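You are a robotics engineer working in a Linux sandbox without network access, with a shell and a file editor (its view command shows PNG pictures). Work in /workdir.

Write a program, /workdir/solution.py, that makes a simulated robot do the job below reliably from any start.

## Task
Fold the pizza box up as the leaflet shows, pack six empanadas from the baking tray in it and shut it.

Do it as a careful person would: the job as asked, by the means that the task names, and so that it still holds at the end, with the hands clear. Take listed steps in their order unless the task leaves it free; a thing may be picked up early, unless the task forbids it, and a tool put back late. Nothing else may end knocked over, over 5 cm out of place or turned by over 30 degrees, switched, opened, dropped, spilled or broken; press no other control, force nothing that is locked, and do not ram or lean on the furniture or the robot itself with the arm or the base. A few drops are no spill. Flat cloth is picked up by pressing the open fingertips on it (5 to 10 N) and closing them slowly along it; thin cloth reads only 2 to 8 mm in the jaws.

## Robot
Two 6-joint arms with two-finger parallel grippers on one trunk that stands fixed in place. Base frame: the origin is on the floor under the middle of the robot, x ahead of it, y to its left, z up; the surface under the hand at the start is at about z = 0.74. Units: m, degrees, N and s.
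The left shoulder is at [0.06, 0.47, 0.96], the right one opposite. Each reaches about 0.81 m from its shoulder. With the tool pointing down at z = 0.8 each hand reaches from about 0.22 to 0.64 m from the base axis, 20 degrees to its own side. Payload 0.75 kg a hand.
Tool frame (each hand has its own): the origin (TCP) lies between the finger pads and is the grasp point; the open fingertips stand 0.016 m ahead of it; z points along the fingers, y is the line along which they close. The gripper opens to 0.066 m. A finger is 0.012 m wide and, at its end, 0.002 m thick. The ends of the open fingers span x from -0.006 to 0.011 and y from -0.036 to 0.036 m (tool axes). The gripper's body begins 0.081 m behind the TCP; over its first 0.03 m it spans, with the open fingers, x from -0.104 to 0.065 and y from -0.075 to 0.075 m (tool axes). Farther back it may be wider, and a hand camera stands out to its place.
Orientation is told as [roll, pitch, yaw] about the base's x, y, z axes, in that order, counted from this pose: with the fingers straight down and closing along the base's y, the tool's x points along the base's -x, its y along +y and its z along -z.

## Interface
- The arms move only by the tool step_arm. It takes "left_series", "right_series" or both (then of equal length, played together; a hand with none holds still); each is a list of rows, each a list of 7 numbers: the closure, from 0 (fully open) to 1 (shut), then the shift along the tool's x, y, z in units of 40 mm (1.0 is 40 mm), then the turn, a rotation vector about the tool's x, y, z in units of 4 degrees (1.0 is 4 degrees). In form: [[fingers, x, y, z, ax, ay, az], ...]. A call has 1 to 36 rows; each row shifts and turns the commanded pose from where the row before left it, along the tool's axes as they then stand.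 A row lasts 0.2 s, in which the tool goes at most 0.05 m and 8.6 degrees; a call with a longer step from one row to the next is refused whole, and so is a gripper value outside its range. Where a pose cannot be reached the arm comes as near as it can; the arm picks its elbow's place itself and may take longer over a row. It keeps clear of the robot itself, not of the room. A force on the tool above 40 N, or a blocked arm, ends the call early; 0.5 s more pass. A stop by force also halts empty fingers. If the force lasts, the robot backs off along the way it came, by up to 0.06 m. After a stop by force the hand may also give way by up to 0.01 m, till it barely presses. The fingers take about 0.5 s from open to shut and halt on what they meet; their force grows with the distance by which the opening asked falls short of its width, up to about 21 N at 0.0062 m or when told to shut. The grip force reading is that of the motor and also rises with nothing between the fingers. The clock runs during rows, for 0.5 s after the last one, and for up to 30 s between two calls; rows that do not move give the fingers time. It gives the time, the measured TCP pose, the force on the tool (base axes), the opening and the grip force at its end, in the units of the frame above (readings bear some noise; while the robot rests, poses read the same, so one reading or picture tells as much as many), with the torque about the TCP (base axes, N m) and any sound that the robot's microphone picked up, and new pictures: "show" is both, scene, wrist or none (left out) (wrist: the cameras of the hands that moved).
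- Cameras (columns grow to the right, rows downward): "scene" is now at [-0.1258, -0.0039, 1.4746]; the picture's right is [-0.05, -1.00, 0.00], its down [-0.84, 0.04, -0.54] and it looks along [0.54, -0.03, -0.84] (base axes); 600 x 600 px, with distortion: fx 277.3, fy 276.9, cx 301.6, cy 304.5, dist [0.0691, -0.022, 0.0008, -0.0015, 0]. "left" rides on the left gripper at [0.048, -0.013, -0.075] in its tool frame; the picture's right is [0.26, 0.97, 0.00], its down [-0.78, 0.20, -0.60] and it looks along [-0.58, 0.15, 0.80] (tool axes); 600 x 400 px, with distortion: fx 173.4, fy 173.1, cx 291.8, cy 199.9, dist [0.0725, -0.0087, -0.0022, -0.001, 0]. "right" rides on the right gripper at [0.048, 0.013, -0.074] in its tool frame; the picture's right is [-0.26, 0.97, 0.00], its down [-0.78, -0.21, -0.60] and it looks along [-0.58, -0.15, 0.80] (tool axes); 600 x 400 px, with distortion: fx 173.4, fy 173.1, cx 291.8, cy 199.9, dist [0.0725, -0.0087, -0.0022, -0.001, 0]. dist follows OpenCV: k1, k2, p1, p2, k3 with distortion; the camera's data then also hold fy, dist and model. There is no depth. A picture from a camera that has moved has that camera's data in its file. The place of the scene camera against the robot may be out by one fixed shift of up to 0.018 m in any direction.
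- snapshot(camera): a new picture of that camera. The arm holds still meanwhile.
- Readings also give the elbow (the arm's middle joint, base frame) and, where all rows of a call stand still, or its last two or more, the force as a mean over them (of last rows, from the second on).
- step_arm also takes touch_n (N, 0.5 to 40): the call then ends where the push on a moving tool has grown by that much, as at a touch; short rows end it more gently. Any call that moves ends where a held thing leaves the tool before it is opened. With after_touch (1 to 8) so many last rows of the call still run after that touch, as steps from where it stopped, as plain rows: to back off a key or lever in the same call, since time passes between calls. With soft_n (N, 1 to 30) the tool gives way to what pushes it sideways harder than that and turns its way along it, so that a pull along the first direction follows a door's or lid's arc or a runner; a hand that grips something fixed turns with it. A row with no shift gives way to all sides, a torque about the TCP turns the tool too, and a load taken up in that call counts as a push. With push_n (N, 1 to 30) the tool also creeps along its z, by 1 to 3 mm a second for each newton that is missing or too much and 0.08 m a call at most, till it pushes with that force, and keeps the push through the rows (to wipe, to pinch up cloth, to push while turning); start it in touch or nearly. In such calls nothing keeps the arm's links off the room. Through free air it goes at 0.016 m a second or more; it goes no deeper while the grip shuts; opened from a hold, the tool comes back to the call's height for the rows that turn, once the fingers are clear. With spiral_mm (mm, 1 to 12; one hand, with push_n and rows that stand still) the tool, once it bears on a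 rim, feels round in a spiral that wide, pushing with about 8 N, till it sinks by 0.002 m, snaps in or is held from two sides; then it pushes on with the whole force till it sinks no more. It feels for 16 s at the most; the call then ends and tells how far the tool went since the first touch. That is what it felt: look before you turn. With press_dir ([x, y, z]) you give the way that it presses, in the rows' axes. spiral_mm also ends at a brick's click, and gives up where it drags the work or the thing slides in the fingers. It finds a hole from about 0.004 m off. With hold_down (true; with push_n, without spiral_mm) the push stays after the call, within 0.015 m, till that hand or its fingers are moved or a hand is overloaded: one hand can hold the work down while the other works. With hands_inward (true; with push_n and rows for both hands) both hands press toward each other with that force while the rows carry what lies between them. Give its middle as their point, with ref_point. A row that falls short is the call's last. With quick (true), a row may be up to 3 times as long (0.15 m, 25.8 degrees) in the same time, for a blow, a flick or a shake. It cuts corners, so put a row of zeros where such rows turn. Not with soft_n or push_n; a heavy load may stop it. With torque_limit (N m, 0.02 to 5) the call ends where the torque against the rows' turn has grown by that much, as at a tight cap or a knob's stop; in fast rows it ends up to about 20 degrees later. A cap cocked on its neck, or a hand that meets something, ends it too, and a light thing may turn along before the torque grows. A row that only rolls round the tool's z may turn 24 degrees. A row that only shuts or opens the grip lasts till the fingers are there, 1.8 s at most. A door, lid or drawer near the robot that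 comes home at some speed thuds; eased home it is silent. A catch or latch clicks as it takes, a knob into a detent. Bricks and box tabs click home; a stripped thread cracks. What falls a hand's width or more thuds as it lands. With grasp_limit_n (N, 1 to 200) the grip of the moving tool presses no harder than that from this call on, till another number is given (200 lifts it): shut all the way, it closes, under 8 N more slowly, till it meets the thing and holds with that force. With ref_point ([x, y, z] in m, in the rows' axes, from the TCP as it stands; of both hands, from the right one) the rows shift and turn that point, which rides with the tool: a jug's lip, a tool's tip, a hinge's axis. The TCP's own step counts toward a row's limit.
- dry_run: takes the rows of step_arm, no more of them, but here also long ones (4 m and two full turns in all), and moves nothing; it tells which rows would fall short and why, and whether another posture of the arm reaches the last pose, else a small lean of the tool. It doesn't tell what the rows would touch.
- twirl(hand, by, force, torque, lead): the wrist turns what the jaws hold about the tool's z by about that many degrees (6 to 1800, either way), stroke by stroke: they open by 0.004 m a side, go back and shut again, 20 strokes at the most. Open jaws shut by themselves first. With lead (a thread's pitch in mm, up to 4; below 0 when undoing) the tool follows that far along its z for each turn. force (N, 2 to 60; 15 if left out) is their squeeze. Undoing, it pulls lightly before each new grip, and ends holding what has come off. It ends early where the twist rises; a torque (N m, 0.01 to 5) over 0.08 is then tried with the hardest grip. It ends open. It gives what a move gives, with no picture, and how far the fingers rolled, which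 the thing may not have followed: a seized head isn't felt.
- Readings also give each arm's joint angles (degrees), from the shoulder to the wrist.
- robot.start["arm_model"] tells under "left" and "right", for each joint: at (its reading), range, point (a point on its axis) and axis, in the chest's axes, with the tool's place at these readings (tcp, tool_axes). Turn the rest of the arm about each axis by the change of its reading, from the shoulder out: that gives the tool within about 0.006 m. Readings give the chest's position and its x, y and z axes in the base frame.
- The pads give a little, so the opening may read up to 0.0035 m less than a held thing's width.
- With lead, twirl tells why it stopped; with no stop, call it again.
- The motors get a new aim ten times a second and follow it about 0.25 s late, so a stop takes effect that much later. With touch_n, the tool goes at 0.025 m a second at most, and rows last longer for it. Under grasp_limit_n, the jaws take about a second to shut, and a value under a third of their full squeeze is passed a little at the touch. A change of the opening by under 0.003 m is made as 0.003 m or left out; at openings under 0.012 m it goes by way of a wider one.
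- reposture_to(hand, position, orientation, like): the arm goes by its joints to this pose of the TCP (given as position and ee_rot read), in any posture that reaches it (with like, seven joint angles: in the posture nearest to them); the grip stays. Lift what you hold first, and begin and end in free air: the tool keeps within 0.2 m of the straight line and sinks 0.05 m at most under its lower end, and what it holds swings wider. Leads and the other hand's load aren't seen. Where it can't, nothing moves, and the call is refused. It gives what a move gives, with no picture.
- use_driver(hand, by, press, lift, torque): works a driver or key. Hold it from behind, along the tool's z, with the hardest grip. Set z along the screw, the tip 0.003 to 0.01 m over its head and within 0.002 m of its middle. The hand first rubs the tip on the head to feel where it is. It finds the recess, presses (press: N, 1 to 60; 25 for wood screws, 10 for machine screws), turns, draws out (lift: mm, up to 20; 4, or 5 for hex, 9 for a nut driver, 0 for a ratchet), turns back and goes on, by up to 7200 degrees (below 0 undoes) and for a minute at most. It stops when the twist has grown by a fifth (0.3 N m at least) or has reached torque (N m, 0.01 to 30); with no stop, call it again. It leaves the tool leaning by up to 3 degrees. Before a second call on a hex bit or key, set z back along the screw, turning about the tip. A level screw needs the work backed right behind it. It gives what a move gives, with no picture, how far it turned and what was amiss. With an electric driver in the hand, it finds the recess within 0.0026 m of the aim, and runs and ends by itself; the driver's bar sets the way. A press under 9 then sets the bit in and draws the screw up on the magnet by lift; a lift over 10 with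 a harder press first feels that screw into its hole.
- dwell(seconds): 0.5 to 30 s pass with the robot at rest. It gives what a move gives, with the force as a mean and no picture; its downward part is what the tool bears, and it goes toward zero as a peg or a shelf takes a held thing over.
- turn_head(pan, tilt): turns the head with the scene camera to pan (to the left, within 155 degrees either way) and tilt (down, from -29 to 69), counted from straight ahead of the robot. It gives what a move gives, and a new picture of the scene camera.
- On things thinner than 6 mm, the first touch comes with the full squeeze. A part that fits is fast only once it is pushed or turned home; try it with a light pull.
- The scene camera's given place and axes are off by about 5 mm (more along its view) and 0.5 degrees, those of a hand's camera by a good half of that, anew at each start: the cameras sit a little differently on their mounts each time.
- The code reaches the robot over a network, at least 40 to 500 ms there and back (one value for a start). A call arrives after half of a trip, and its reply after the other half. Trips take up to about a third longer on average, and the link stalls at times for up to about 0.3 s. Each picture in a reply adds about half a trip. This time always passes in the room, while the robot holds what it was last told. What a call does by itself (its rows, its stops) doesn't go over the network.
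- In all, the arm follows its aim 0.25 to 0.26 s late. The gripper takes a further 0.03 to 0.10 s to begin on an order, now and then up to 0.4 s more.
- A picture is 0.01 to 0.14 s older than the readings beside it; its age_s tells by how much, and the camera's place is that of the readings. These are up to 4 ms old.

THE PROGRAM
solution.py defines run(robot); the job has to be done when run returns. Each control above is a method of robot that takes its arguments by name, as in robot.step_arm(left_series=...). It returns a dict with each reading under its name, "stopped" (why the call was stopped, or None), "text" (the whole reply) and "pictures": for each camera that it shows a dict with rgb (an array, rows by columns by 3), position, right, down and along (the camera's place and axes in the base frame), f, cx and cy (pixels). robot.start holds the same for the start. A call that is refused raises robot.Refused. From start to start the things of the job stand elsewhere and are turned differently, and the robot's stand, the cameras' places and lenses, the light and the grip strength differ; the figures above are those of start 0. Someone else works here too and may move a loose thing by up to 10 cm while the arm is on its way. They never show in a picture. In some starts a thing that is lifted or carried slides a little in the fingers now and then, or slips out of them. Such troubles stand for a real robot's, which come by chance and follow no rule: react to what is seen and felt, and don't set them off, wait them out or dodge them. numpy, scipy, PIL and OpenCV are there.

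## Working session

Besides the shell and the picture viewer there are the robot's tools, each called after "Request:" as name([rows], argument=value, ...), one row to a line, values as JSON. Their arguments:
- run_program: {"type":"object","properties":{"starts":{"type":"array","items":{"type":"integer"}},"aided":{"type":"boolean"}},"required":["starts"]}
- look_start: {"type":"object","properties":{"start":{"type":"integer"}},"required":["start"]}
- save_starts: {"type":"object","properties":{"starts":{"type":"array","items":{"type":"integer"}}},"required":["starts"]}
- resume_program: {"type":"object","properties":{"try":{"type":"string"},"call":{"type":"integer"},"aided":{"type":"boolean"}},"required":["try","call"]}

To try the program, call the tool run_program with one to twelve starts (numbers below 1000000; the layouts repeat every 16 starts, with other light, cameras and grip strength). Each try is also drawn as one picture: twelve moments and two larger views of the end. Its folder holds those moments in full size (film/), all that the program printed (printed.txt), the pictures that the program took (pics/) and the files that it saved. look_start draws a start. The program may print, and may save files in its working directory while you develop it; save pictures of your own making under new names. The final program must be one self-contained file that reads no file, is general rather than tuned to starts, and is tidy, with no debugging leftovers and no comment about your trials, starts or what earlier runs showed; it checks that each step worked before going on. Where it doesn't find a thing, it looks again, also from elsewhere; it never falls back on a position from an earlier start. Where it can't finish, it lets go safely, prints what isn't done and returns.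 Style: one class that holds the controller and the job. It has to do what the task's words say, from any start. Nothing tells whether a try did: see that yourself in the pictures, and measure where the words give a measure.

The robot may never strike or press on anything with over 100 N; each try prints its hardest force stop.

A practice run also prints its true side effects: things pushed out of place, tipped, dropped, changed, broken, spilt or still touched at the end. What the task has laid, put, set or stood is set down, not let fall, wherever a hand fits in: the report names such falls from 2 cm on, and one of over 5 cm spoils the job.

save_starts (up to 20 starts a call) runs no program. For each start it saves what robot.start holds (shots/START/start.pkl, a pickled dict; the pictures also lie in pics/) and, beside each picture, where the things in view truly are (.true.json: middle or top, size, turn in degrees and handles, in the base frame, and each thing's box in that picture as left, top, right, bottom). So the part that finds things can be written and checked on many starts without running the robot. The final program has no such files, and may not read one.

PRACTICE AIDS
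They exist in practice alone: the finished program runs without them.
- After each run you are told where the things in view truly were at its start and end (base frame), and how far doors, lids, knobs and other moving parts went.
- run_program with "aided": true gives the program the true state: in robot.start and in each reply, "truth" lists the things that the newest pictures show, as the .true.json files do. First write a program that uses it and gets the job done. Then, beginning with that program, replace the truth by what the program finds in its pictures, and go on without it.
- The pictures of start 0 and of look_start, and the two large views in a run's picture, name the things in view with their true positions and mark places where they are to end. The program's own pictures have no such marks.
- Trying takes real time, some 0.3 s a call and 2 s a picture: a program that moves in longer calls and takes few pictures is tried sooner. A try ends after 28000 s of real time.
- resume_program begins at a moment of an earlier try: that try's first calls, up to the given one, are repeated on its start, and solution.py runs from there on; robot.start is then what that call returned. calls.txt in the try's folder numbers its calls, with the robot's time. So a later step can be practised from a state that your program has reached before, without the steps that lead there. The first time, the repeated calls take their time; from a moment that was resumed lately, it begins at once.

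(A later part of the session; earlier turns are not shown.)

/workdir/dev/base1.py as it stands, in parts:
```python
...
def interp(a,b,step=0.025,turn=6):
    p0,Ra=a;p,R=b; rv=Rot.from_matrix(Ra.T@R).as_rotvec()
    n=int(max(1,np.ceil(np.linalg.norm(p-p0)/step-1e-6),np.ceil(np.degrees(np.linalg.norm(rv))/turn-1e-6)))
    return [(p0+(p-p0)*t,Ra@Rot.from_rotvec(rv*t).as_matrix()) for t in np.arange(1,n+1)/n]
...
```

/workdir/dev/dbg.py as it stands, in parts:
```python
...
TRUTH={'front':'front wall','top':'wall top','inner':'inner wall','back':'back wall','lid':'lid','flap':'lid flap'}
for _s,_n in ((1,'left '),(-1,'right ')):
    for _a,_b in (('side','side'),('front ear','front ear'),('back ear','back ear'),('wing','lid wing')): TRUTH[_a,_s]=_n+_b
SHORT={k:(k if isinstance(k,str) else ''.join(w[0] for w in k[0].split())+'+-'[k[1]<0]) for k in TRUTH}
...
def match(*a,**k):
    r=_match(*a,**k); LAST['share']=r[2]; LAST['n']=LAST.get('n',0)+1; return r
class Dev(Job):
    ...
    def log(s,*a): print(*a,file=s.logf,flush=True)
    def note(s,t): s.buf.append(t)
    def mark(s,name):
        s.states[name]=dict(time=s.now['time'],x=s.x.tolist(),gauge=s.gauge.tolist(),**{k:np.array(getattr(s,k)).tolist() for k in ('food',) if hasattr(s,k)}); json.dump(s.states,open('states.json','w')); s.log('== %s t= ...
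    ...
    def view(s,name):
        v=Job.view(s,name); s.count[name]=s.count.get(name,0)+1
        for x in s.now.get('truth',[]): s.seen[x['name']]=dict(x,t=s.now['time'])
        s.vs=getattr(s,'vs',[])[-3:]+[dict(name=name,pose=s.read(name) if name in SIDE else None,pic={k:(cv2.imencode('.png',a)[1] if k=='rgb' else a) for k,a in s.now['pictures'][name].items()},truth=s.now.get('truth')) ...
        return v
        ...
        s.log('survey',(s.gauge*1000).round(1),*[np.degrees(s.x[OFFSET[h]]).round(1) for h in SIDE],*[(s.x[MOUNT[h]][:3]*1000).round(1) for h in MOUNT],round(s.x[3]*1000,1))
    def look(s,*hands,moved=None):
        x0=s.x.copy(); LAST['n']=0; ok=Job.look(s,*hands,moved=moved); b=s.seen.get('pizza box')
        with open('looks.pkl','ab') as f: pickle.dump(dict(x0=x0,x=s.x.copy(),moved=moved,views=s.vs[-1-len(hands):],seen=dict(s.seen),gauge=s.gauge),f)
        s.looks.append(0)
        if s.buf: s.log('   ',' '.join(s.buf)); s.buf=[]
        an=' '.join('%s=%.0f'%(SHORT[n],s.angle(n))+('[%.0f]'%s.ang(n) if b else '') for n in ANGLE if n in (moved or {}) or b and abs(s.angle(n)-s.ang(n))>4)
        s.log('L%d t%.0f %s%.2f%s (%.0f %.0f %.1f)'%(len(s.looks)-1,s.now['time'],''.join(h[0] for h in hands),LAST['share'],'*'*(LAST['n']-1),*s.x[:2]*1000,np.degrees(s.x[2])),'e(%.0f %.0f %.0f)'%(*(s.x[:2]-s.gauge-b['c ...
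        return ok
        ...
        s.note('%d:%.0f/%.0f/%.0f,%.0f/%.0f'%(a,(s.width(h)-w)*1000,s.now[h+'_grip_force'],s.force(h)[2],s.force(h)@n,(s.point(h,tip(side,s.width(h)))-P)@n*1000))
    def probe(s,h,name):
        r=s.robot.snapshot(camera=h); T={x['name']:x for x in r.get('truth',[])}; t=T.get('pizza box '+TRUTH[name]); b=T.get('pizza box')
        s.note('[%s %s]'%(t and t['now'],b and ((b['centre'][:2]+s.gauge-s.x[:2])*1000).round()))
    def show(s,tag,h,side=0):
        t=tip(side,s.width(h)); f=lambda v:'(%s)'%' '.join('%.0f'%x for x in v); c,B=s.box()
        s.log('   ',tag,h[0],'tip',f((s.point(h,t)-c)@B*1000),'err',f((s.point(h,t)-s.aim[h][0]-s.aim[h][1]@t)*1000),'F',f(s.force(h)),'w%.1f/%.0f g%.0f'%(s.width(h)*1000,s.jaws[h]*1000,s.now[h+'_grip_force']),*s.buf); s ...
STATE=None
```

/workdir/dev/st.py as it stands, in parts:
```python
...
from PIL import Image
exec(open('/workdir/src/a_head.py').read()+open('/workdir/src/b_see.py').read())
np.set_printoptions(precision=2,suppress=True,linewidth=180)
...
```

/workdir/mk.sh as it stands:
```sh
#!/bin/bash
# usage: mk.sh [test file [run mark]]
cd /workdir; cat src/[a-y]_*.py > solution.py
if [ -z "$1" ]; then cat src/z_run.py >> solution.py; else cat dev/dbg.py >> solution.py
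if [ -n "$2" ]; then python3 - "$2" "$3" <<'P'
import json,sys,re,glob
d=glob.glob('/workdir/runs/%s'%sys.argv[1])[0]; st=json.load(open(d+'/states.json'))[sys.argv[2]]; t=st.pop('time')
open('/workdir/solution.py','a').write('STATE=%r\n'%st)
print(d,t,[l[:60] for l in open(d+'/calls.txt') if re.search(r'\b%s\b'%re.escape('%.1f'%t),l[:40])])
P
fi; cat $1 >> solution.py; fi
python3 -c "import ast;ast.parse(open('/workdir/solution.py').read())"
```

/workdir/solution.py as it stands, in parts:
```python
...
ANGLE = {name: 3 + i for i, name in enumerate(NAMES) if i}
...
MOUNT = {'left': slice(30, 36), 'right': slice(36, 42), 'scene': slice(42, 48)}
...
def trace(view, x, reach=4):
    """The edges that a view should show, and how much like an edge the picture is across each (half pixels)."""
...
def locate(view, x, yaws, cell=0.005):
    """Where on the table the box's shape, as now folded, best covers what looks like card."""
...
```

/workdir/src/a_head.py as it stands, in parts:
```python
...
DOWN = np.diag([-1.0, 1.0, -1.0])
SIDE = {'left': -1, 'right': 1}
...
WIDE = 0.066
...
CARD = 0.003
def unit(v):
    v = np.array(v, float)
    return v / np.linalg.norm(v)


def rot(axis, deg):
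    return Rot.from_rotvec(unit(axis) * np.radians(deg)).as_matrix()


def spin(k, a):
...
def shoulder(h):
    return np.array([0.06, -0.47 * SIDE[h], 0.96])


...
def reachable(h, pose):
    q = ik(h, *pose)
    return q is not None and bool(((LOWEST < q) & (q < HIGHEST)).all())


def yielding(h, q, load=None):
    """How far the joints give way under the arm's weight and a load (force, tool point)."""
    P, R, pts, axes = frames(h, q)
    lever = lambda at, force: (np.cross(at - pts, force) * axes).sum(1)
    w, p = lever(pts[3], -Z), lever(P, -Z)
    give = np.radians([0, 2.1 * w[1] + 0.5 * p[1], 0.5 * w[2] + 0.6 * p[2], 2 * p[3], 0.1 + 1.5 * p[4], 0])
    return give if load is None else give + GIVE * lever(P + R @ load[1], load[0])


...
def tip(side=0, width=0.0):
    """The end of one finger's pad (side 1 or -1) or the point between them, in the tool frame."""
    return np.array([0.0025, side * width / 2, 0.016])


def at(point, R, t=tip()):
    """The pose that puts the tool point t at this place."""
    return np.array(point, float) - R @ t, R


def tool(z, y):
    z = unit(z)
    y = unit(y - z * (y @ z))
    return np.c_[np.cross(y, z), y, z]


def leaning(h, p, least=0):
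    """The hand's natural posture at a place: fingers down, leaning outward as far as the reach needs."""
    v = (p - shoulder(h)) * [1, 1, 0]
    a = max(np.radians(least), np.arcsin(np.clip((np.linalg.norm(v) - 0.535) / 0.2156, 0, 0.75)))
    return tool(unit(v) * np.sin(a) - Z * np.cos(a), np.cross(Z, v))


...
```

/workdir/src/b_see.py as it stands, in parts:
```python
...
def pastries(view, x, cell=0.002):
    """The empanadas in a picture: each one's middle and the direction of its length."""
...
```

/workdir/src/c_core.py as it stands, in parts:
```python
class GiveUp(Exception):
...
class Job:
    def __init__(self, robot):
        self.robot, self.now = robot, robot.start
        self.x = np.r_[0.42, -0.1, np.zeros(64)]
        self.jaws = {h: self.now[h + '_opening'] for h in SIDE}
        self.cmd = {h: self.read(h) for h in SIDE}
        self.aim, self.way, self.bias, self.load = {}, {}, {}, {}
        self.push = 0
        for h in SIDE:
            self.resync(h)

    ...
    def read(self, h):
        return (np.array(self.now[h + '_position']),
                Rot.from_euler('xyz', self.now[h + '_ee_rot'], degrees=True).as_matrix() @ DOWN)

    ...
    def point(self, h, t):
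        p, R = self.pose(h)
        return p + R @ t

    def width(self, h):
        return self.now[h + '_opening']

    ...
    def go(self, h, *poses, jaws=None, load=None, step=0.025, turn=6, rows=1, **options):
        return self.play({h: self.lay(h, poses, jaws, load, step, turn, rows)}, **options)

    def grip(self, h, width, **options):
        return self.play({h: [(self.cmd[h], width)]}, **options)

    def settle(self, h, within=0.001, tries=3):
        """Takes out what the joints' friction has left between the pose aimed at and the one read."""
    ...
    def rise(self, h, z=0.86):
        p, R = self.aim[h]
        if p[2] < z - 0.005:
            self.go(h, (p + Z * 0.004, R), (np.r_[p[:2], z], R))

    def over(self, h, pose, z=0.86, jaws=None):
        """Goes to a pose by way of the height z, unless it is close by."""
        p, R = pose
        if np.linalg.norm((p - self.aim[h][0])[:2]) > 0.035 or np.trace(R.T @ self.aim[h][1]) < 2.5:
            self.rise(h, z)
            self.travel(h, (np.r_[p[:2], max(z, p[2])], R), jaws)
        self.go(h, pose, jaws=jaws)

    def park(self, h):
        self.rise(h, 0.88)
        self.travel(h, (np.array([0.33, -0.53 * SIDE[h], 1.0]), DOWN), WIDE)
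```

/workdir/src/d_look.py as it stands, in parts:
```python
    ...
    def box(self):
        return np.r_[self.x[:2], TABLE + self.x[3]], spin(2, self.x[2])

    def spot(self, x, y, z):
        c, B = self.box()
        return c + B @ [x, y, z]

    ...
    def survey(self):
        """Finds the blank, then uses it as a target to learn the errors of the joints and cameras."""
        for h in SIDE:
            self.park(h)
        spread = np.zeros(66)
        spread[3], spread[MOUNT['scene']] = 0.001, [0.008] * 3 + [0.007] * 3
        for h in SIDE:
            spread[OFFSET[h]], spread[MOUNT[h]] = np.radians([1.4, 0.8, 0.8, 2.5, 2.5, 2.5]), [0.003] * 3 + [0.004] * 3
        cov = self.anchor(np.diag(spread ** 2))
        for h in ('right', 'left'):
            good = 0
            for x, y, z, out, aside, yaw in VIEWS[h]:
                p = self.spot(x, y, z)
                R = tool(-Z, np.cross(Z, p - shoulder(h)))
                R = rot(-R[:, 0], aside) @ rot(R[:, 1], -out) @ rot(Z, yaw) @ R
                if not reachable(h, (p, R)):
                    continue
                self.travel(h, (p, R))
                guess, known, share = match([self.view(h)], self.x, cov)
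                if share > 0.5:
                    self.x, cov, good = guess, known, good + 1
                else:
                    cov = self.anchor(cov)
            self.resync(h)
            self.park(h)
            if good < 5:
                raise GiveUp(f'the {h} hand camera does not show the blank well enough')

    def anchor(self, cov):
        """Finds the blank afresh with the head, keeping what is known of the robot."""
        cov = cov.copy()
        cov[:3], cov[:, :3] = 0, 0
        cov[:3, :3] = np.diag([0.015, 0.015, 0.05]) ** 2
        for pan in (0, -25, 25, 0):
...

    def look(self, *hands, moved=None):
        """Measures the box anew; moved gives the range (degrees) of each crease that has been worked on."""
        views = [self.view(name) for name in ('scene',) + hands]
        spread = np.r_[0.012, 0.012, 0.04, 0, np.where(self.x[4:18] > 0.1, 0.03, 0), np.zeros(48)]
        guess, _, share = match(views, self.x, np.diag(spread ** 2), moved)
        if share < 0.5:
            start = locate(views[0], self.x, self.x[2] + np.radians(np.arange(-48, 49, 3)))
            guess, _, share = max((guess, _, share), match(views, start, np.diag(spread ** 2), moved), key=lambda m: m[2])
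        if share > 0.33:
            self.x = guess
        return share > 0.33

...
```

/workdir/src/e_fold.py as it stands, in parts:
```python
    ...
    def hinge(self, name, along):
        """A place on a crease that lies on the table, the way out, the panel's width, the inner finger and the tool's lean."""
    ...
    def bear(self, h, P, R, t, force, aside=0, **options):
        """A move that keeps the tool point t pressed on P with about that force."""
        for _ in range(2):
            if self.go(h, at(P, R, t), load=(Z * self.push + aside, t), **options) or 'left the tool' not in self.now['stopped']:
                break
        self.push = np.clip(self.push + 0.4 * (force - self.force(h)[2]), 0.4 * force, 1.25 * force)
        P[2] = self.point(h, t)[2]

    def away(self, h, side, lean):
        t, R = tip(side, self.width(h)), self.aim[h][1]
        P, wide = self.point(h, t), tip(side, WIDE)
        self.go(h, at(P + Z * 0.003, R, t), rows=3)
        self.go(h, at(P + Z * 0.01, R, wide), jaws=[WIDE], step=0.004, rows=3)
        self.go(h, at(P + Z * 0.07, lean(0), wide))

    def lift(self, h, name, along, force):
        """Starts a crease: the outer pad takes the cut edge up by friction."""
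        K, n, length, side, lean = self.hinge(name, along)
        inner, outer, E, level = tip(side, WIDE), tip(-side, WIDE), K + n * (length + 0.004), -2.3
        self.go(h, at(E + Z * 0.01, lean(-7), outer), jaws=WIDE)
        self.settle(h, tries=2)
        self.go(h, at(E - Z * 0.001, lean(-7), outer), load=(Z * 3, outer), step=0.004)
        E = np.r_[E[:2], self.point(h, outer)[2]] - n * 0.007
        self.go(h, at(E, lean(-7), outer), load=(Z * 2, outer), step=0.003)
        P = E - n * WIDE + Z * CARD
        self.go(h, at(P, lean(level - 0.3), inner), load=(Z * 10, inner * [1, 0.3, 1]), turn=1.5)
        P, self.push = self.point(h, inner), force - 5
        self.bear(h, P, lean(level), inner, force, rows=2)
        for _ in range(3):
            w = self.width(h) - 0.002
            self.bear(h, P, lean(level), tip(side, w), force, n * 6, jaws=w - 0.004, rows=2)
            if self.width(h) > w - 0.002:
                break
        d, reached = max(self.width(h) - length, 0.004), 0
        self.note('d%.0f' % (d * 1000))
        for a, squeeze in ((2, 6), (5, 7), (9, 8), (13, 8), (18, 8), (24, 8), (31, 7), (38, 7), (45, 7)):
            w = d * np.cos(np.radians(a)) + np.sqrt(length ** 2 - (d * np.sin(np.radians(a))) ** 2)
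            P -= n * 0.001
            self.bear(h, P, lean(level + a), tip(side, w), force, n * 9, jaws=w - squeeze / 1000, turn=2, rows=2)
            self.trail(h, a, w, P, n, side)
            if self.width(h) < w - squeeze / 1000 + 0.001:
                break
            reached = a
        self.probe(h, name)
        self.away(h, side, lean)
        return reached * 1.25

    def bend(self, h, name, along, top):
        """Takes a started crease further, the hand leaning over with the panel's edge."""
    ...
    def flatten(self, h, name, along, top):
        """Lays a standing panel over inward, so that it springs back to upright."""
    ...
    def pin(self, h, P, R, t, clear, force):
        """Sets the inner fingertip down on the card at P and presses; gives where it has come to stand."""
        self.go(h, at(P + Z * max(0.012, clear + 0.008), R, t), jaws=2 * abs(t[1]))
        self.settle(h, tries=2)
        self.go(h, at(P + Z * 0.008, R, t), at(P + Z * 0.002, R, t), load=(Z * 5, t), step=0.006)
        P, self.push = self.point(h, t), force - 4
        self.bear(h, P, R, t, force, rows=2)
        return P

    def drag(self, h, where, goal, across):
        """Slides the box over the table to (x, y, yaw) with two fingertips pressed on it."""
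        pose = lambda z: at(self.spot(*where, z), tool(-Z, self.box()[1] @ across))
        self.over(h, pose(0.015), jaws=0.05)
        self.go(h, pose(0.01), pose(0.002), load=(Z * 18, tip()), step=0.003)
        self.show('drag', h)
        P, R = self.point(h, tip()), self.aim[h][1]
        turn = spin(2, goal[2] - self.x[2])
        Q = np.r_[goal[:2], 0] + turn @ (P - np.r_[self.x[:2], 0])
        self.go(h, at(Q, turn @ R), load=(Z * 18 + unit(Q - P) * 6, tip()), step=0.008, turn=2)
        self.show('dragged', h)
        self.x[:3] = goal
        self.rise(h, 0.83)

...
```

```bash
cd /workdir; python3 - <<'E'
p='src/d_look.py'; s=open(p).read()
s=s.replace("spread[3], spread[MOUNT['scene']] = 0.001, [0.008] * 3 + [0.007] * 3","spread[3], spread[MOUNT['scene']] = 0.001, [0.012] * 3 + [0.01] * 3")
s=s.replace("""                raise GiveUp(f'the {h} hand camera does not show the blank well enough')
""","""                raise GiveUp(f'the {h} hand camera does not show the blank well enough')
        scene, spread[:42] = self.view('scene'), 0
        for _ in range(2):
            guess, _, share = match([scene], self.x, np.diag(spread ** 2))
            if share > 0.5 and np.linalg.norm((guess - self.x)[MOUNT['scene']][:3]) < 0.03:
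                self.x = guess
""")
s=s[:s.index("    def look(self")]+'''    def look(self, *hands, guesses=()):
        """Measures the box anew; guesses tell how the creases that have been worked on may now stand."""
        views = [self.view(name) for name in ('scene',) + hands]
        cov = np.diag(np.r_[0.012, 0.012, 0.04, 0, np.where(self.x[4:18] > 0.1, 0.03, 0), np.zeros(48)] ** 2)
        guess, _, share = match(views, self.x, cov, guesses)
        if share < 0.5:
            start = locate(views[0], self.x, self.x[2] + np.radians(np.arange(-48, 49, 3)))
            guess, _, share = max((guess, _, share), match(views, start, cov, guesses), key=lambda m: m[2])
        if share > 0.33:
            self.x = guess
        return share > 0.33

    def expect(self, name, angle, low, high):
        """Notes where a crease should now stand, and gives guesses over the range in which it may."""
        self.x[ANGLE[name]] = np.radians(angle)
        return [{name: a} for a in np.linspace(low, high, int((high - low) / 9) + 2)]

    def hover(self, h, place, guesses=(), z=0.86, jaws=WIDE):
        """Brings a hand to a pose that goes with the box, looks from there, and follows if the box has gone."""
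        for k in range(4):
            pose = place()
            self.over(h, nearest(h, pose), z, jaws)
            if not self.look(h, guesses=guesses):
                self.rise(h, 0.94)
                if not self.look(h, guesses=guesses):
                    self.park(h)
                    self.look(h, guesses=guesses)
            elif np.linalg.norm(place()[0] - pose[0]) < 0.04:
                return
        raise GiveUp('the box is not where it should be')
'''
open(p,'w').write(s)

p='src/a_head.py'; s=open(p).read()
s=s.replace('''def yielding(h''','''def nearest(h, pose):
    """That pose, drawn toward the middle of the arm's reach as far as it needs to be."""
    middle = np.array([0.38, -0.25 * SIDE[h], pose[0][2]])
    poses = [(pose[0] + (middle - pose[0]) * f, pose[1]) for f in np.arange(0, 1, 0.05)]
    return next((p for p in poses if reachable(h, p) and p[0][0] > 0.25), pose)


def yielding(h''')
open(p,'w').write(s)

p='src/c_core.py'; s=open(p).read()
s=s.replace("        self.push = 0\n","")
open(p,'w').write(s)

p='src/e_fold.py'; s=open(p).read()
s=s.replace('''        """A move that keeps the tool point t pressed on P with about that force."""
        for _ in range(2):
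            if self.go(h, at(P, R, t), load=(Z * self.push + aside, t), **options) or 'left the tool' not in self.now['stopped']:
                break
        self.push = np.clip(self.push + 0.4 * (force - self.force(h)[2]), 0.4 * force, 1.25 * force)
        P[2] = self.point(h, t)[2]
''','''        """A move that keeps the tool point t pressed on P with about that force."""
        self.press(h, at(P, R, t), load=(Z * force + aside, t), **options)
        P[2] = self.point(h, t)[2]

    def press(self, h, pose, **options):
        """A move that goes on when card slides out of the fingers."""
        for _ in range(3):
            if self.go(h, pose, **options) or 'left the tool' not in self.now['stopped']:
                break
''')
s=s.replace("P, self.push = self.point(h, inner), force - 5\n","P = self.point(h, inner)\n")
s=s.replace("P, self.push = self.point(h, t), force - 4\n","P = self.point(h, t)\n")
s=s.replace("force, n * 9, jaws=w - squeeze","force, n * 7, jaws=w - squeeze")
s=s.replace("""        self.go(h, at(P + Z * 0.003, R, t), rows=3)
        self.go(h, at(P + Z * 0.01, R, wide), jaws=[WIDE], step=0.004, rows=3)""","""        self.press(h, at(P + Z * 0.003, R, t), rows=3)
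        self.press(h, at(P + Z * 0.01, R, wide), jaws=[WIDE], step=0.004, rows=3)""")
s=s[:s.index("    def drag(self")]+'''    def drag(self, goal, h='right'):
        """Slides the box over the table to (x, y, yaw) with two fingertips pressed on it."""
        turn, options = spin(2, goal[2] - self.x[2]), []
        carried = lambda p: np.r_[goal[:2], 0] + turn @ (p - np.r_[self.x[:2], 0])
        for where in ((0, -0.05), (0, -0.25), (-0.04, -0.25), (0.04, -0.05), (0.04, 0.03), (-0.04, -0.32)):
            for R in (self.box()[1] @ DOWN, self.box()[1] @ tool(-Z, -X)):
                P = self.spot(*where, 0)
                if all(p[0] > 0.29 and reachable(h, at(p + (p - shoulder(h)) * [0.04, 0.04, 0], T))
                       for p, T in ((P, R), (carried(P), turn @ R))):
                    options.append((np.linalg.norm((P - self.aim[h][0])[:2]) - np.trace(R.T @ self.aim[h][1]), P, R))
        if not options:
            raise GiveUp('the box is out of reach')
        _, P, R = min(options, key=lambda o: o[0])
        self.over(h, at(P + Z * 0.015, R), jaws=0.06)
        self.go(h, at(P + Z * 0.01, R), at(P + Z * 0.002, R), load=(Z * 16, tip()), step=0.003)
        P = self.point(h, tip())
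        self.go(h, at(carried(P), turn @ R), load=(Z * 16 + unit(carried(P) - P) * 7, tip()), step=0.008, turn=2)
        self.settle(h, 0.004, 2)
        self.show('dragged', h)
        self.x[:3] = goal
        self.rise(h, 0.83)

    def astray(self, home, slack=0):
        return (abs(self.x[:3] - home - slack / 2) > np.abs(slack) / 2 + np.array([0.012, 0.012, 0.07])).any()

    def bring(self, home):
        for _ in range(5):
            if not self.astray(home):
                return
            self.drag(home)
            self.look('right')
        raise GiveUp('the box does not slide into place')

    def crease(self, name, along, want, home):
        """Folds a panel up until it stays at about that angle by itself."""
        def above():
            K, n, length, side, lean = self.hinge(name, along)
            return at(K + n * (length - 0.03) + Z * 0.075, lean(0))
        h, guesses, top, done = 'right', (), 12 + want / 0.61, False
        for _ in range(24):
            self.hover(h, above, guesses)
            start, guesses = self.angle(name), ()
            if start > want - (8 if done else 3):
                return
            if self.astray(home, -0.05 * self.hinge(name, along)[1]):
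                self.drag(home)
                continue
            if start < 8:
                most = self.lift(h, name, along)
            elif start < 74 or want < 86:
                most = self.bend(h, name, along, min(top, 149))
                done = want < 86 and most > top - 5 and start > want - 25
            else:
                most, top = self.flatten(h, name, along, top), min(top + 6, 174)
            angle = max(start, 0.59 * (most - 12))
            guesses = self.expect(name, angle, max(0, start - 5), min(105, angle + 15))
        raise GiveUp(f'a crease does not fold: {name}')
'''
s=s.replace("def lift(self, h, name, along, force):","def lift(self, h, name, along, force=25):")
open(p,'w').write(s)
E
cat > src/f_walls.py <<'E'

    # ---- the walls: one hand holds the box, the other folds
    def hold(self, h, x, y, lean):
        """Pins the box to the table with the fingertips."""
        t = np.array([0.011, 0, 0.016])
        pose = lambda z: at(self.spot(x, y, z), leaning(h, self.spot(x, y, 0), lean), t)
        self.hover(h, lambda: pose(0.08))
        self.go(h, pose(0.02), jaws=0.03)
        self.settle(h, tries=1)
        self.go(h, pose(0.002), load=(Z * 4, t), step=0.006)
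        self.go(h, at(self.point(h, t), self.aim[h][1], t), load=(Z * 15, t), rows=3)
        self.show('hold', h)

    def clamp(self, h, s):
        """Takes a side wall between the fingers and presses the box down."""
        pose = lambda z: at(self.spot(s * 0.1085, -0.085, z), tool(-Z, -self.box()[1] @ X))
        for _ in range(3):
            self.hover(h, lambda: pose(0.08))
            self.go(h, pose(0.063), jaws=0.044)
            self.settle(h, tries=1)
            self.go(h, pose(0.018))
            self.settle(h, tries=1)
            self.grip(h, 0)
            self.go(h, self.aim[h], load=(Z * 8, tip()), rows=2)
            self.show('clamp', h)
            if 0.0004 < self.width(h) < 0.008:
                self.x[ANGLE['side', s]] = np.radians(89)
                return
            self.release(h)
        raise GiveUp('a side wall cannot be gripped')

    def release(self, h):
        self.go(h, self.aim[h], rows=2)
        self.grip(h, 0.03)
        self.rise(h)

    def sweep(self, h, name, want):
        """Turns an ear inward with the shut fingers until it stays at about that angle."""
        s, end, t = name[1], 1 if name[0] == 'front ear' else -1, np.array([0.0025, 0, -0.004])

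        def pose(angle, z=0.049):
            arm = lambda a: rot(Z, a) @ [0.011, 0.036, 0] + [0.1065, 0.1085, 0]
            far = max((self.spot(*arm(a) * [s, end, 0]) for a in (-30, 30, 90, 160)),
                      key=lambda p: np.linalg.norm(p - shoulder(h)))
            return at(self.spot(*arm(angle) * [s, end, 0] + Z * z), leaning(h, far, 8), t)
        guesses, top = (), 12 + want / 0.59
        for _ in range(4):
            self.hover(h, lambda: pose(40, 0.12), guesses)
            start = self.angle(name)
            if start > want - 5:
                return
            first = min(start, 60) - 30
            self.go(h, pose(first, 0.09), jaws=0)
            self.go(h, pose(first))
            self.settle(h, tries=1)
            self.go(h, *[pose(a) for a in np.r_[np.arange(first + 12, top, 12), top]])
            self.settle(h, tries=1)
            self.probe(h, name)
            self.go(h, *[pose(a) for a in np.arange(top - 20, 60, -20)], pose(60), pose(55, 0.09))
            guesses, top = self.expect(name, want, max(start, want - 35), want + 10), min(top + 7, 174)
            guesses += [{name: start}]
        raise GiveUp(f'an ear does not stay in: {name}')

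    def front(self, dy, z, angle=0, r=0):
        """A place dy inside the front crease and z above it, and from there r along a panel at that angle."""
        return self.spot(-0.02, 0.111 - dy + r * np.cos(np.radians(angle)), CARD / 2 + z + r * np.sin(np.radians(angle)))

    def scoop(self, h):
        """Slides a finger under the raised front edge and swings the whole front up."""
        _, n, _, side, lean = self.hinge('front', 0)
        outer, E = tip(-side, WIDE), self.front(-0.112, 0)
        self.over(h, at(E + Z * 0.012, lean(-40), outer), jaws=WIDE)
        self.settle(h, tries=2)
        self.go(h, at(E - Z * 0.001, lean(-40), outer), load=(Z * 2, outer), step=0.004)
        E[2] = self.point(h, outer)[2]
        self.go(h, at(E - n * 0.02, lean(-40), outer), load=(Z * 2, outer), step=0.003)
        self.show('under', h, -side)
        for part in np.split(np.arange(4.0, 92, 5), 3):
            self.go(h, *[at(self.front(0, 0, a - 1.3, 0.086), lean(a / 6 - 40), outer) for a in part],
                    load=(rot(np.cross(n, Z), part[-1] - 90) @ n * 2, outer), step=0.008)
        self.probe(h, 'front')
        p, R = self.aim[h]
        self.go(h, (p + n * 0.03, R), (p + n * 0.07 + Z * 0.02, R), (p + n * 0.07 + Z * 0.04, R))

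    def roll(self, h):
        """Stands the front wall up, turns the inner wall down behind it and squeezes the two together."""
        _, n, _, side, lean = self.hinge('front', 0)
        inner, first = tip(side, WIDE), min(60, self.angle('front')) - 12
        poses = [at(self.front(0, 0, a - 2.6, 0.088), lean(-25), inner) for a in np.linspace(first, 90, 6)]
        self.over(h, (poses[0][0] + n * 0.03, poses[0][1]), 0.88, WIDE)
        self.go(h, *poses, step=0.01)
        self.settle(h, tries=1)
        for a, r in ((120, 0.042), (145, 0.04), (160, 0.038)):
            self.go(h, at(self.front(0, 0.049, a - 3, r), lean(-30), inner), step=0.005,
                    load=(rot(np.cross(n, Z), a - 90) @ n * 0.25 / r, inner))
        for dy, z, a, force in ((36, 61, -30, 7), (26, 57, -30, 10), (20, 54, -30, 12), (20, 51, -30, 13), (30, 49, -25, 9),
                                (42, 47, -20, 7), (48, 41, -12, 6), (46, 31, -5, 6), (42, 23, 0, 7), (36, 17, 0, 9),
                                (31, 11, 0, 12), (29, 3, 0, 14)):
            w = (dy / 1000 + CARD / 2) / np.cos(np.radians(a))
            self.press(h, at(self.front(dy / 1000, z / 1000), lean(a), tip(side, w)), jaws=[w - 0.001], rows=4,
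                       load=(Z * force + n, tip(side, w)))
            self.note('%d,%d:w%.0f/F%.0f' % (dy, z, (self.width(h) - w) * 1000, self.force(h)[2]))
            self.probe(h, 'top', 'inner') if z in (51, 41, 3) else 0
        p, R = self.aim[h]
        self.go(h, (p, R), rows=3, load=(Z * 2, tip()))
        for w in (0.024, 0.018, 0.012, 0.006, 0.002, 0.002):
            self.press(h, (p + n * (0.03 - np.clip(self.width(h), 0.009, w + 0.008)) / 2, R), jaws=[w], rows=5, load=(Z, tip()))
        self.show('squeezed', h)
        self.probe(h, 'top', 'inner')
        p = at(np.r_[self.point(h, tip())[:2], self.front(0, 0.002)[2]], R)[0]
        for force in (22, 14):
            self.go(h, (p, R), load=(Z * force, tip()), rows=3)
        self.show('down', h)
        for w in (0.005, 0.008, 0.011, 0.014, 0.018):
            self.press(h, (p, R), jaws=[w], load=(Z * 14, tip()), rows=5)
        self.grip(h, 0.03)
        self.rise(h)

    def seat(self, h):
        """Presses on the front wall's top, so that the inner wall's tabs go home."""
        pose = lambda z: at(self.spot(0, 0.1065, z), tool(-Z, self.box()[1] @ X))
        self.over(h, pose(0.068), jaws=0.05)
        self.settle(h, tries=2)
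        self.go(h, pose(0.053), load=(Z * 5, tip()), step=0.005)
        P = self.point(h, tip())
        for force in (12, 20, 28):
            self.go(h, at(P - Z * 0.001, self.aim[h][1]), load=(Z * force, tip()), rows=3)
        self.show('seat', h)
        self.probe(h, 'top', 'inner')
        self.rise(h)
E
cat > src/g_lid.py <<'E'

    # ---- the lid
    def on_lid(self, back, lid, r, up=0.0):
        """A place on the lid's middle line, r from its crease and up from it on the inside."""
        p = rot(-X, back) @ (rot(-X, lid) @ [0, -r, up] - Y * 0.0505)
        return self.spot(*p + [0, -0.112, CARD / 2])

    def hoist(self, h):
        """Takes the lid by its flap and raises it, so that the back wall is creased and the lid stays off the table."""
        _, n, _, side, lean = self.hinge('flap', 0)

        def pose(angle, lid=0, off=0.0):
            R = rot(np.cross(self.box()[1] @ -Y, Z), angle + max(62, self.angle('flap')) - 90)
            return at(self.on_lid(angle - lid, lid, 0.2095) + R @ Z * (0.018 + off),
                      R @ rot(n, np.interp(angle, [45, 75], [0, 18])) @ self.hinge('flap', 0)[4](0))
        self.hover(h, lambda: pose(self.angle('back'), off=0.07))
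        start = self.angle('back')
        self.go(h, pose(start, off=0.04), jaws=0.04)
        self.settle(h, tries=2)
        self.go(h, pose(start))
        self.settle(h, tries=1)
        self.grip(h, 0, grasp_limit_n=10)
        self.show('flap', h)
        self.go(h, *[pose(a, min(13, 0.45 * (a - start))) for a in np.linspace(start + 5, 80, 17)], step=0.012)
        self.probe(h, 'back', 'lid', 'flap')
        self.go(h, *[pose(a) for a in np.arange(70, 23, -4)], step=0.012)
        self.grip(h, 0.04, grasp_limit_n=200)
        self.go(h, pose(26, off=0.07))

    def swing(self, h, stop):
        """Carries the lid over on the back of one hand's shut fingers, while the other keeps the box from sliding."""
        B = self.box()[1]
        brace = lambda y, z: at(self.spot(0, y, z), tool(-Z - self.box()[1] @ Y, self.box()[1] @ Y))
        self.hover(stop, lambda: brace(0.126, 0.11), z=0.88)
        self.go(stop, brace(0.126, 0.03), jaws=0, grasp_limit_n=200)
        self.settle(stop, tries=1)
        self.go(stop, brace(0.116, 0.03))
        R, start = self.hinge('flap', 0)[4](-45), self.angle('back') + self.angle('lid') - 3

        def pose(angle):
            lid = max(min(12, 0.2 * angle), angle - 90)
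            return at(self.on_lid(angle - lid, lid, np.interp(angle, [110, 140], [0.188, 0.1]), -0.003), R)
        self.over(h, at(self.on_lid(0, 0, 0.26, 0.03), R), 0.95, 0)
        self.go(h, pose(start))
        self.go(h, *[pose(a) for a in np.linspace(start + 4, 125, 28)], step=0.012)
        self.probe(stop, 'back', 'lid', 'flap', ('wing', 1), ('wing', -1))
        self.go(h, *[pose(a) for a in np.linspace(129, 150, 7)], step=0.012)
        self.show('swung', h)
        self.probe(stop, 'back', 'lid', 'flap', ('wing', 1), ('wing', -1))

    def tuck(self, h, other):
        """Lowers the lid with one finger while the second bends the flap in behind the front wall."""
        _, n, _, side, lean = self.hinge('front', 0)
        top = lambda lid: self.on_lid(90, lid, 0.185, -0.002)

        def pinch(lid, place, load):
            gap = place - top(lid)
            w = np.linalg.norm(gap)
            self.press(h, at(top(lid), lean(np.degrees(np.arcsin(gap[2] / w))), tip(side, w)), jaws=[min(w, WIDE)],
                       step=0.004, rows=3, load=(load, tip(-side, w)))
            self.note('%d:w%.0f' % (lid, (self.width(h) - w) * 1000))
            self.probe(h, 'back', 'lid', 'flap')
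        inner, (p, R) = tip(side, 0.056), self.aim[h]
        self.go(h, (p + n * 0.04 + Z * 0.01, R), (p + n * 0.08 + Z * 0.12, R), at(top(60) + n * 0.06 + Z * 0.03, lean(-15), inner),
                at(top(60) + Z * 0.02, lean(-15), inner), jaws=[0, 0, 0.056, 0.056])
        self.settle(h, tries=1)
        self.go(h, at(top(64), lean(-15), inner), step=0.008)
        (p, R), Q, T = self.aim[other], self.spot(0, -0.126, 0.02), tool(-Z * 0.866 + n * 0.5, self.box()[1] @ X)
        self.go(other, (p - R[:, 2] * 0.04, R), at(Q - n * 0.03 + Z * 0.1, T), at(Q - n * 0.02, T), at(Q + n * 0.004, T), jaws=0.05)
        for lid, flap, d in ((68, 75, 0.03), (72, 92, 0.028), (76, 97, 0.026), (80, 95, 0.025), (82, 92, 0.022), (84, 88, 0.017)):
            down = self.box()[1] @ rot(-X, 90 + lid + flap) @ [0, -d, -0.002]
            pinch(lid, self.on_lid(90, lid, 0.2095) + down, n * 3 + Z * 3 * (lid > 79))
        for lid, y in ((86, 0.112), (87, 0.135)):
            pinch(lid, self.spot(0, y, 0.056), Z * 2)
        inner = tip(side, WIDE)
        self.go(h, at(top(89), lean(-12), inner), jaws=[WIDE], step=0.004, load=(Z * 6, inner))
        self.probe(h, 'back', 'lid', 'flap')
        p, R = self.aim[other]
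        self.go(other, (p - n * 0.03, R))
        self.rise(other)
        p, R = self.aim[h]
        self.go(h, (p + Z * 0.02, R), step=0.004)
        self.rise(h, 0.9)
E
cat > src/h_pack.py <<'E'

    # ---- the empanadas
    def stock(self, h):
        """The empanadas that the head sees outside the box and inside it."""
        c, B = self.box()
        found = [e for e in pastries(self.view('scene'), self.x) if np.linalg.norm((e[0] - shoulder(h))[:2]) < 0.72]
        inside = [max(abs((e[0] - c) @ B)) < 0.105 for e in found]
        return [e for e, i in zip(found, inside) if not i], [e for e, i in zip(found, inside) if i]

    def take(self, h, place, along, lean):
        """Grips an empanada softly across its width; gives the tool point that stands for its foot, or None."""
        t = np.array([0, 0, 0.012])

        def pose(z):
            u = along if along @ (place - shoulder(h)) > 0 else -along
            R = rot(np.cross(u, Z), lean) @ tool(-Z, np.cross(Z, u))
            return at(place + Z * (z + self.x[3] + 0.0095 + 0.007 * np.sin(np.radians(lean))), R, t)
        for _ in range(3):
            self.over(h, pose(0.07), 0.87, WIDE)
            near = [e for e in pastries(self.view(h), self.x) if np.linalg.norm(e[0] - place) < 0.04]
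            if not near:
                return None
            old, (place, along) = place, min(near, key=lambda e: np.linalg.norm(e[0] - place))
            if np.linalg.norm(place - old) < 0.015:
                break
        self.spotted(place, along)
        self.go(h, pose(0.035), jaws=0.058)
        self.settle(h, tries=2)
        self.go(h, pose(0), step=0.012)
        self.settle(h, tries=1)
        self.grip(h, 0, grasp_limit_n=4)
        self.show('got', h)
        foot = (place + Z * (self.x[3] + 0.004) - self.pose(h)[0]) @ self.pose(h)[1]
        self.rise(h, 0.83)
        return foot if self.width(h) > 0.015 else None

    def put(self, h, foot, x, y, lean):
        """Sets the held empanada down in the box, lengthwise; tells whether it was still in the fingers."""
        def pose(z):
            u = self.box()[1] @ -Y
            return at(self.spot(x, y, z + CARD), rot(np.cross(u, Z), lean) @ tool(-Z, np.cross(Z, u)), foot)
        self.hover(h, lambda: pose(0.07), z=0.83, jaws=None)
        if self.width(h) < 0.015:
            return False
        self.go(h, pose(0.02))
        self.settle(h, tries=1)
        self.go(h, pose(0), step=0.008)
        self.settle(h, tries=1)
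        self.show('set', h)
        self.grip(h, self.width(h) + 0.014)
        self.rise(h, 0.84)
        return True
E
cat > src/i_job.py <<'E'

    # ---- the job
    def side_walls(self):
        self.crease(('side', -1), -0.07, 84, np.array([0.412, -0.12, 0]))
        self.crease(('side', 1), -0.07, 84, np.array([0.4, -0.12, 0]))

    def front_ears(self):
        self.bring(np.array([0.38, -0.11, 0]))
        for s in (1, -1):
            self.clamp('right', s)
            self.sweep('left', ('front ear', s), 88)
            self.release('right')
            self.x[ANGLE['side', s]] = np.radians(85)

    def raise_front(self):
        def above():
            return at(self.front(-0.085, 0.07), self.hinge('front', 0)[4](-15))
        guesses = ()
        for _ in range(14):
            self.hover('left', above, guesses)
            if self.angle('front') > 20:
                return
            if self.astray(np.array([0.375, -0.115, 0])):
                self.park('left')
                self.bring(np.array([0.375, -0.112, 0]))
            elif self.angle('inner') < 6 or guesses and 'front' in guesses[0]:
                self.park('right')
                self.lift('left', 'top', -0.02)
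                guesses = self.expect('inner', self.angle('inner') + 4, 0, 30)
            else:
                self.go('left', (self.aim['left'][0] + Y * 0.05, self.aim['left'][1]))
                self.hold('right', -0.02, -0.03, 30)
                self.scoop('left')
                guesses = self.expect('front', 39, 0, 54)
        raise GiveUp('the front does not come up')

    def lock_front(self):
        states = [dict(front=a, top=b, inner=c) for a, b, c in ((90, 80, 100), (52, 50, 60), (52, 30, 30), (52, 5, 10))]
        if self.aim['right'][0][2] > 0.8:
            self.hold('right', -0.02, -0.03, 30)
        self.roll('left')
        self.park('right')
        self.x[[ANGLE[k] for k in states[0]]] = np.radians(list(states[0].values()))
        self.look('left', guesses=states)
        if self.angle('front') < 80:
            raise GiveUp('the front wall does not lock')
        self.seat('left')
        for name in ('front', 'top', 'inner', ('side', 1), ('side', -1), ('front ear', 1), ('front ear', -1)):
            self.x[ANGLE[name]] = np.radians(90)

    def back_ears(self):
        self.hold('left', 0, 0.05, 30)
        for s in (1, -1):
            self.sweep('right', ('back ear', s), 90)
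        self.park('left')

    def lid_flaps(self):
        self.crease(('wing', -1), -0.27, 90, np.array([0.395, -0.08, 0]))
        self.crease(('wing', 1), -0.25, 90, np.array([0.385, -0.07, 0]))
        self.crease('flap', 0, 58, np.array([0.38, -0.08, 0]))

    def back_wall(self):
        self.bring(np.array([0.36, -0.04, 0]))
        for _ in range(3):
            self.rise('right', 0.88)
            self.go('right', (self.aim['right'][0] - Y * 0.1, self.aim['right'][1]))
            self.hold('left', 0, 0.04, 25)
            self.hoist('right')
            self.rise('left')
            self.look('right', guesses=self.expect('back', 20, 0, 36))
            if self.angle('back') > 12:
                self.park('right')
                return
        raise GiveUp('the lid does not come up')

    def pack(self):
        h, free = 'left', [(x, y, lean) for y, lean in ((-0.045, 30), (0.035, 12)) for x in (0.052, 0, -0.052)]
        for _ in range(16):
            if not free:
                return
            self.park(h)
            outside, inside = self.stock(h)
            self.note('stock %d/%d' % (len(outside), len(inside)))
            if not outside:
                continue
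            foot = self.take(h, *min(outside, key=lambda e: np.linalg.norm(e[0] - shoulder(h))), free[0][2])
            if foot is not None and self.put(h, foot, *free[0]):
                free.pop(0)
        raise GiveUp(f'{len(free)} of the empanadas are not in the box')

    def shut(self):
        self.swing('right', 'left')
        self.tuck('left', 'right')
        self.park('left')
        self.park('right')
        self.x[[ANGLE[k] for k in ('back', 'lid', 'flap')]] = np.radians(90)
        self.look(guesses=self.expect('lid', 90, 50, 95))

    def steps(self):
        return [('find the blank', self.survey), ('fold the side walls up', self.side_walls),
                ('fold the front ears in', self.front_ears), ('fold the front wall up', self.raise_front),
                ('lock the inner wall', self.lock_front), ('fold the back ears in', self.back_ears),
                ('fold the wings and the flap up', self.lid_flaps), ('fold the back wall up', self.back_wall),
                ('pack the empanadas', self.pack), ('shut the lid', self.shut)]
E
python3 - <<'E'
p='/workdir/dev/dbg.py'; s=open(p).read()
s=s.replace("def look(s,*hands,moved=None):","def look(s,*hands,guesses=()):").replace("Job.look(s,*hands,moved=moved)","Job.look(s,*hands,guesses=guesses); moved={n for g in guesses for n in g}").replace("moved=moved,views","guesses=guesses,views")
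s=s[:s.index("    def probe(")]+'''    def probe(s,h,*names):
        if not PROBE: return
        r=s.robot.snapshot(camera=h); T={x['name']:x for x in r.get('truth',[])}; b=T.get('pizza box')
        s.note('[%s %s]'%(' '.join('%.0f'%T['pizza box '+TRUTH[n]]['now'] if 'pizza box '+TRUTH[n] in T else '?' for n in names),b and '%.0f,%.0f'%tuple((b['centre'][:2]+s.gauge-s.x[:2])*1000)))
    def spotted(s,p,u):
        E=[t for t in s.now.get('truth',[]) if t['name']=='empanada']
        if E:
            e=min(E,key=lambda e:np.linalg.norm(e['centre'][:2]-p[:2])); d=(p[:2]-e['centre'][:2])*1000
            s.note('emp(%.0f %.0f) d(%.0f %.0f %.0f)'%(*p[:2]*1000,*d,(np.degrees(np.arctan2(u[1],u[0]))-e['yaw']+90)%180-90))
'''+s[s.index("    def show("):]
s=s.replace("STATE=None","""    def steps_from(s,a,b=99):
        try:
            for i,(what,step) in list(enumerate(s.steps()))[a:b+1]:
                step(); s.log('   ',*s.buf); s.buf=[]; s.mark(str(i))
        except (GiveUp,s.robot.Refused) as e: s.log('GIVEUP',what,e)
        except Exception as e:
            import traceback; s.log('ERROR',traceback.format_exc()[-900:])
        finally: s.log('   ',*s.buf)
STATE=None; PROBE=True""")
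open(p,'w').write(s)
E
cat > dev/t.py <<'E'
def run(robot):
    Dev(robot,STATE).steps_from(0)
E
./mk.sh dev/t.py; python3 -m pyflakes solution.py 2>/dev/null | head
```

```text
(no output)
```

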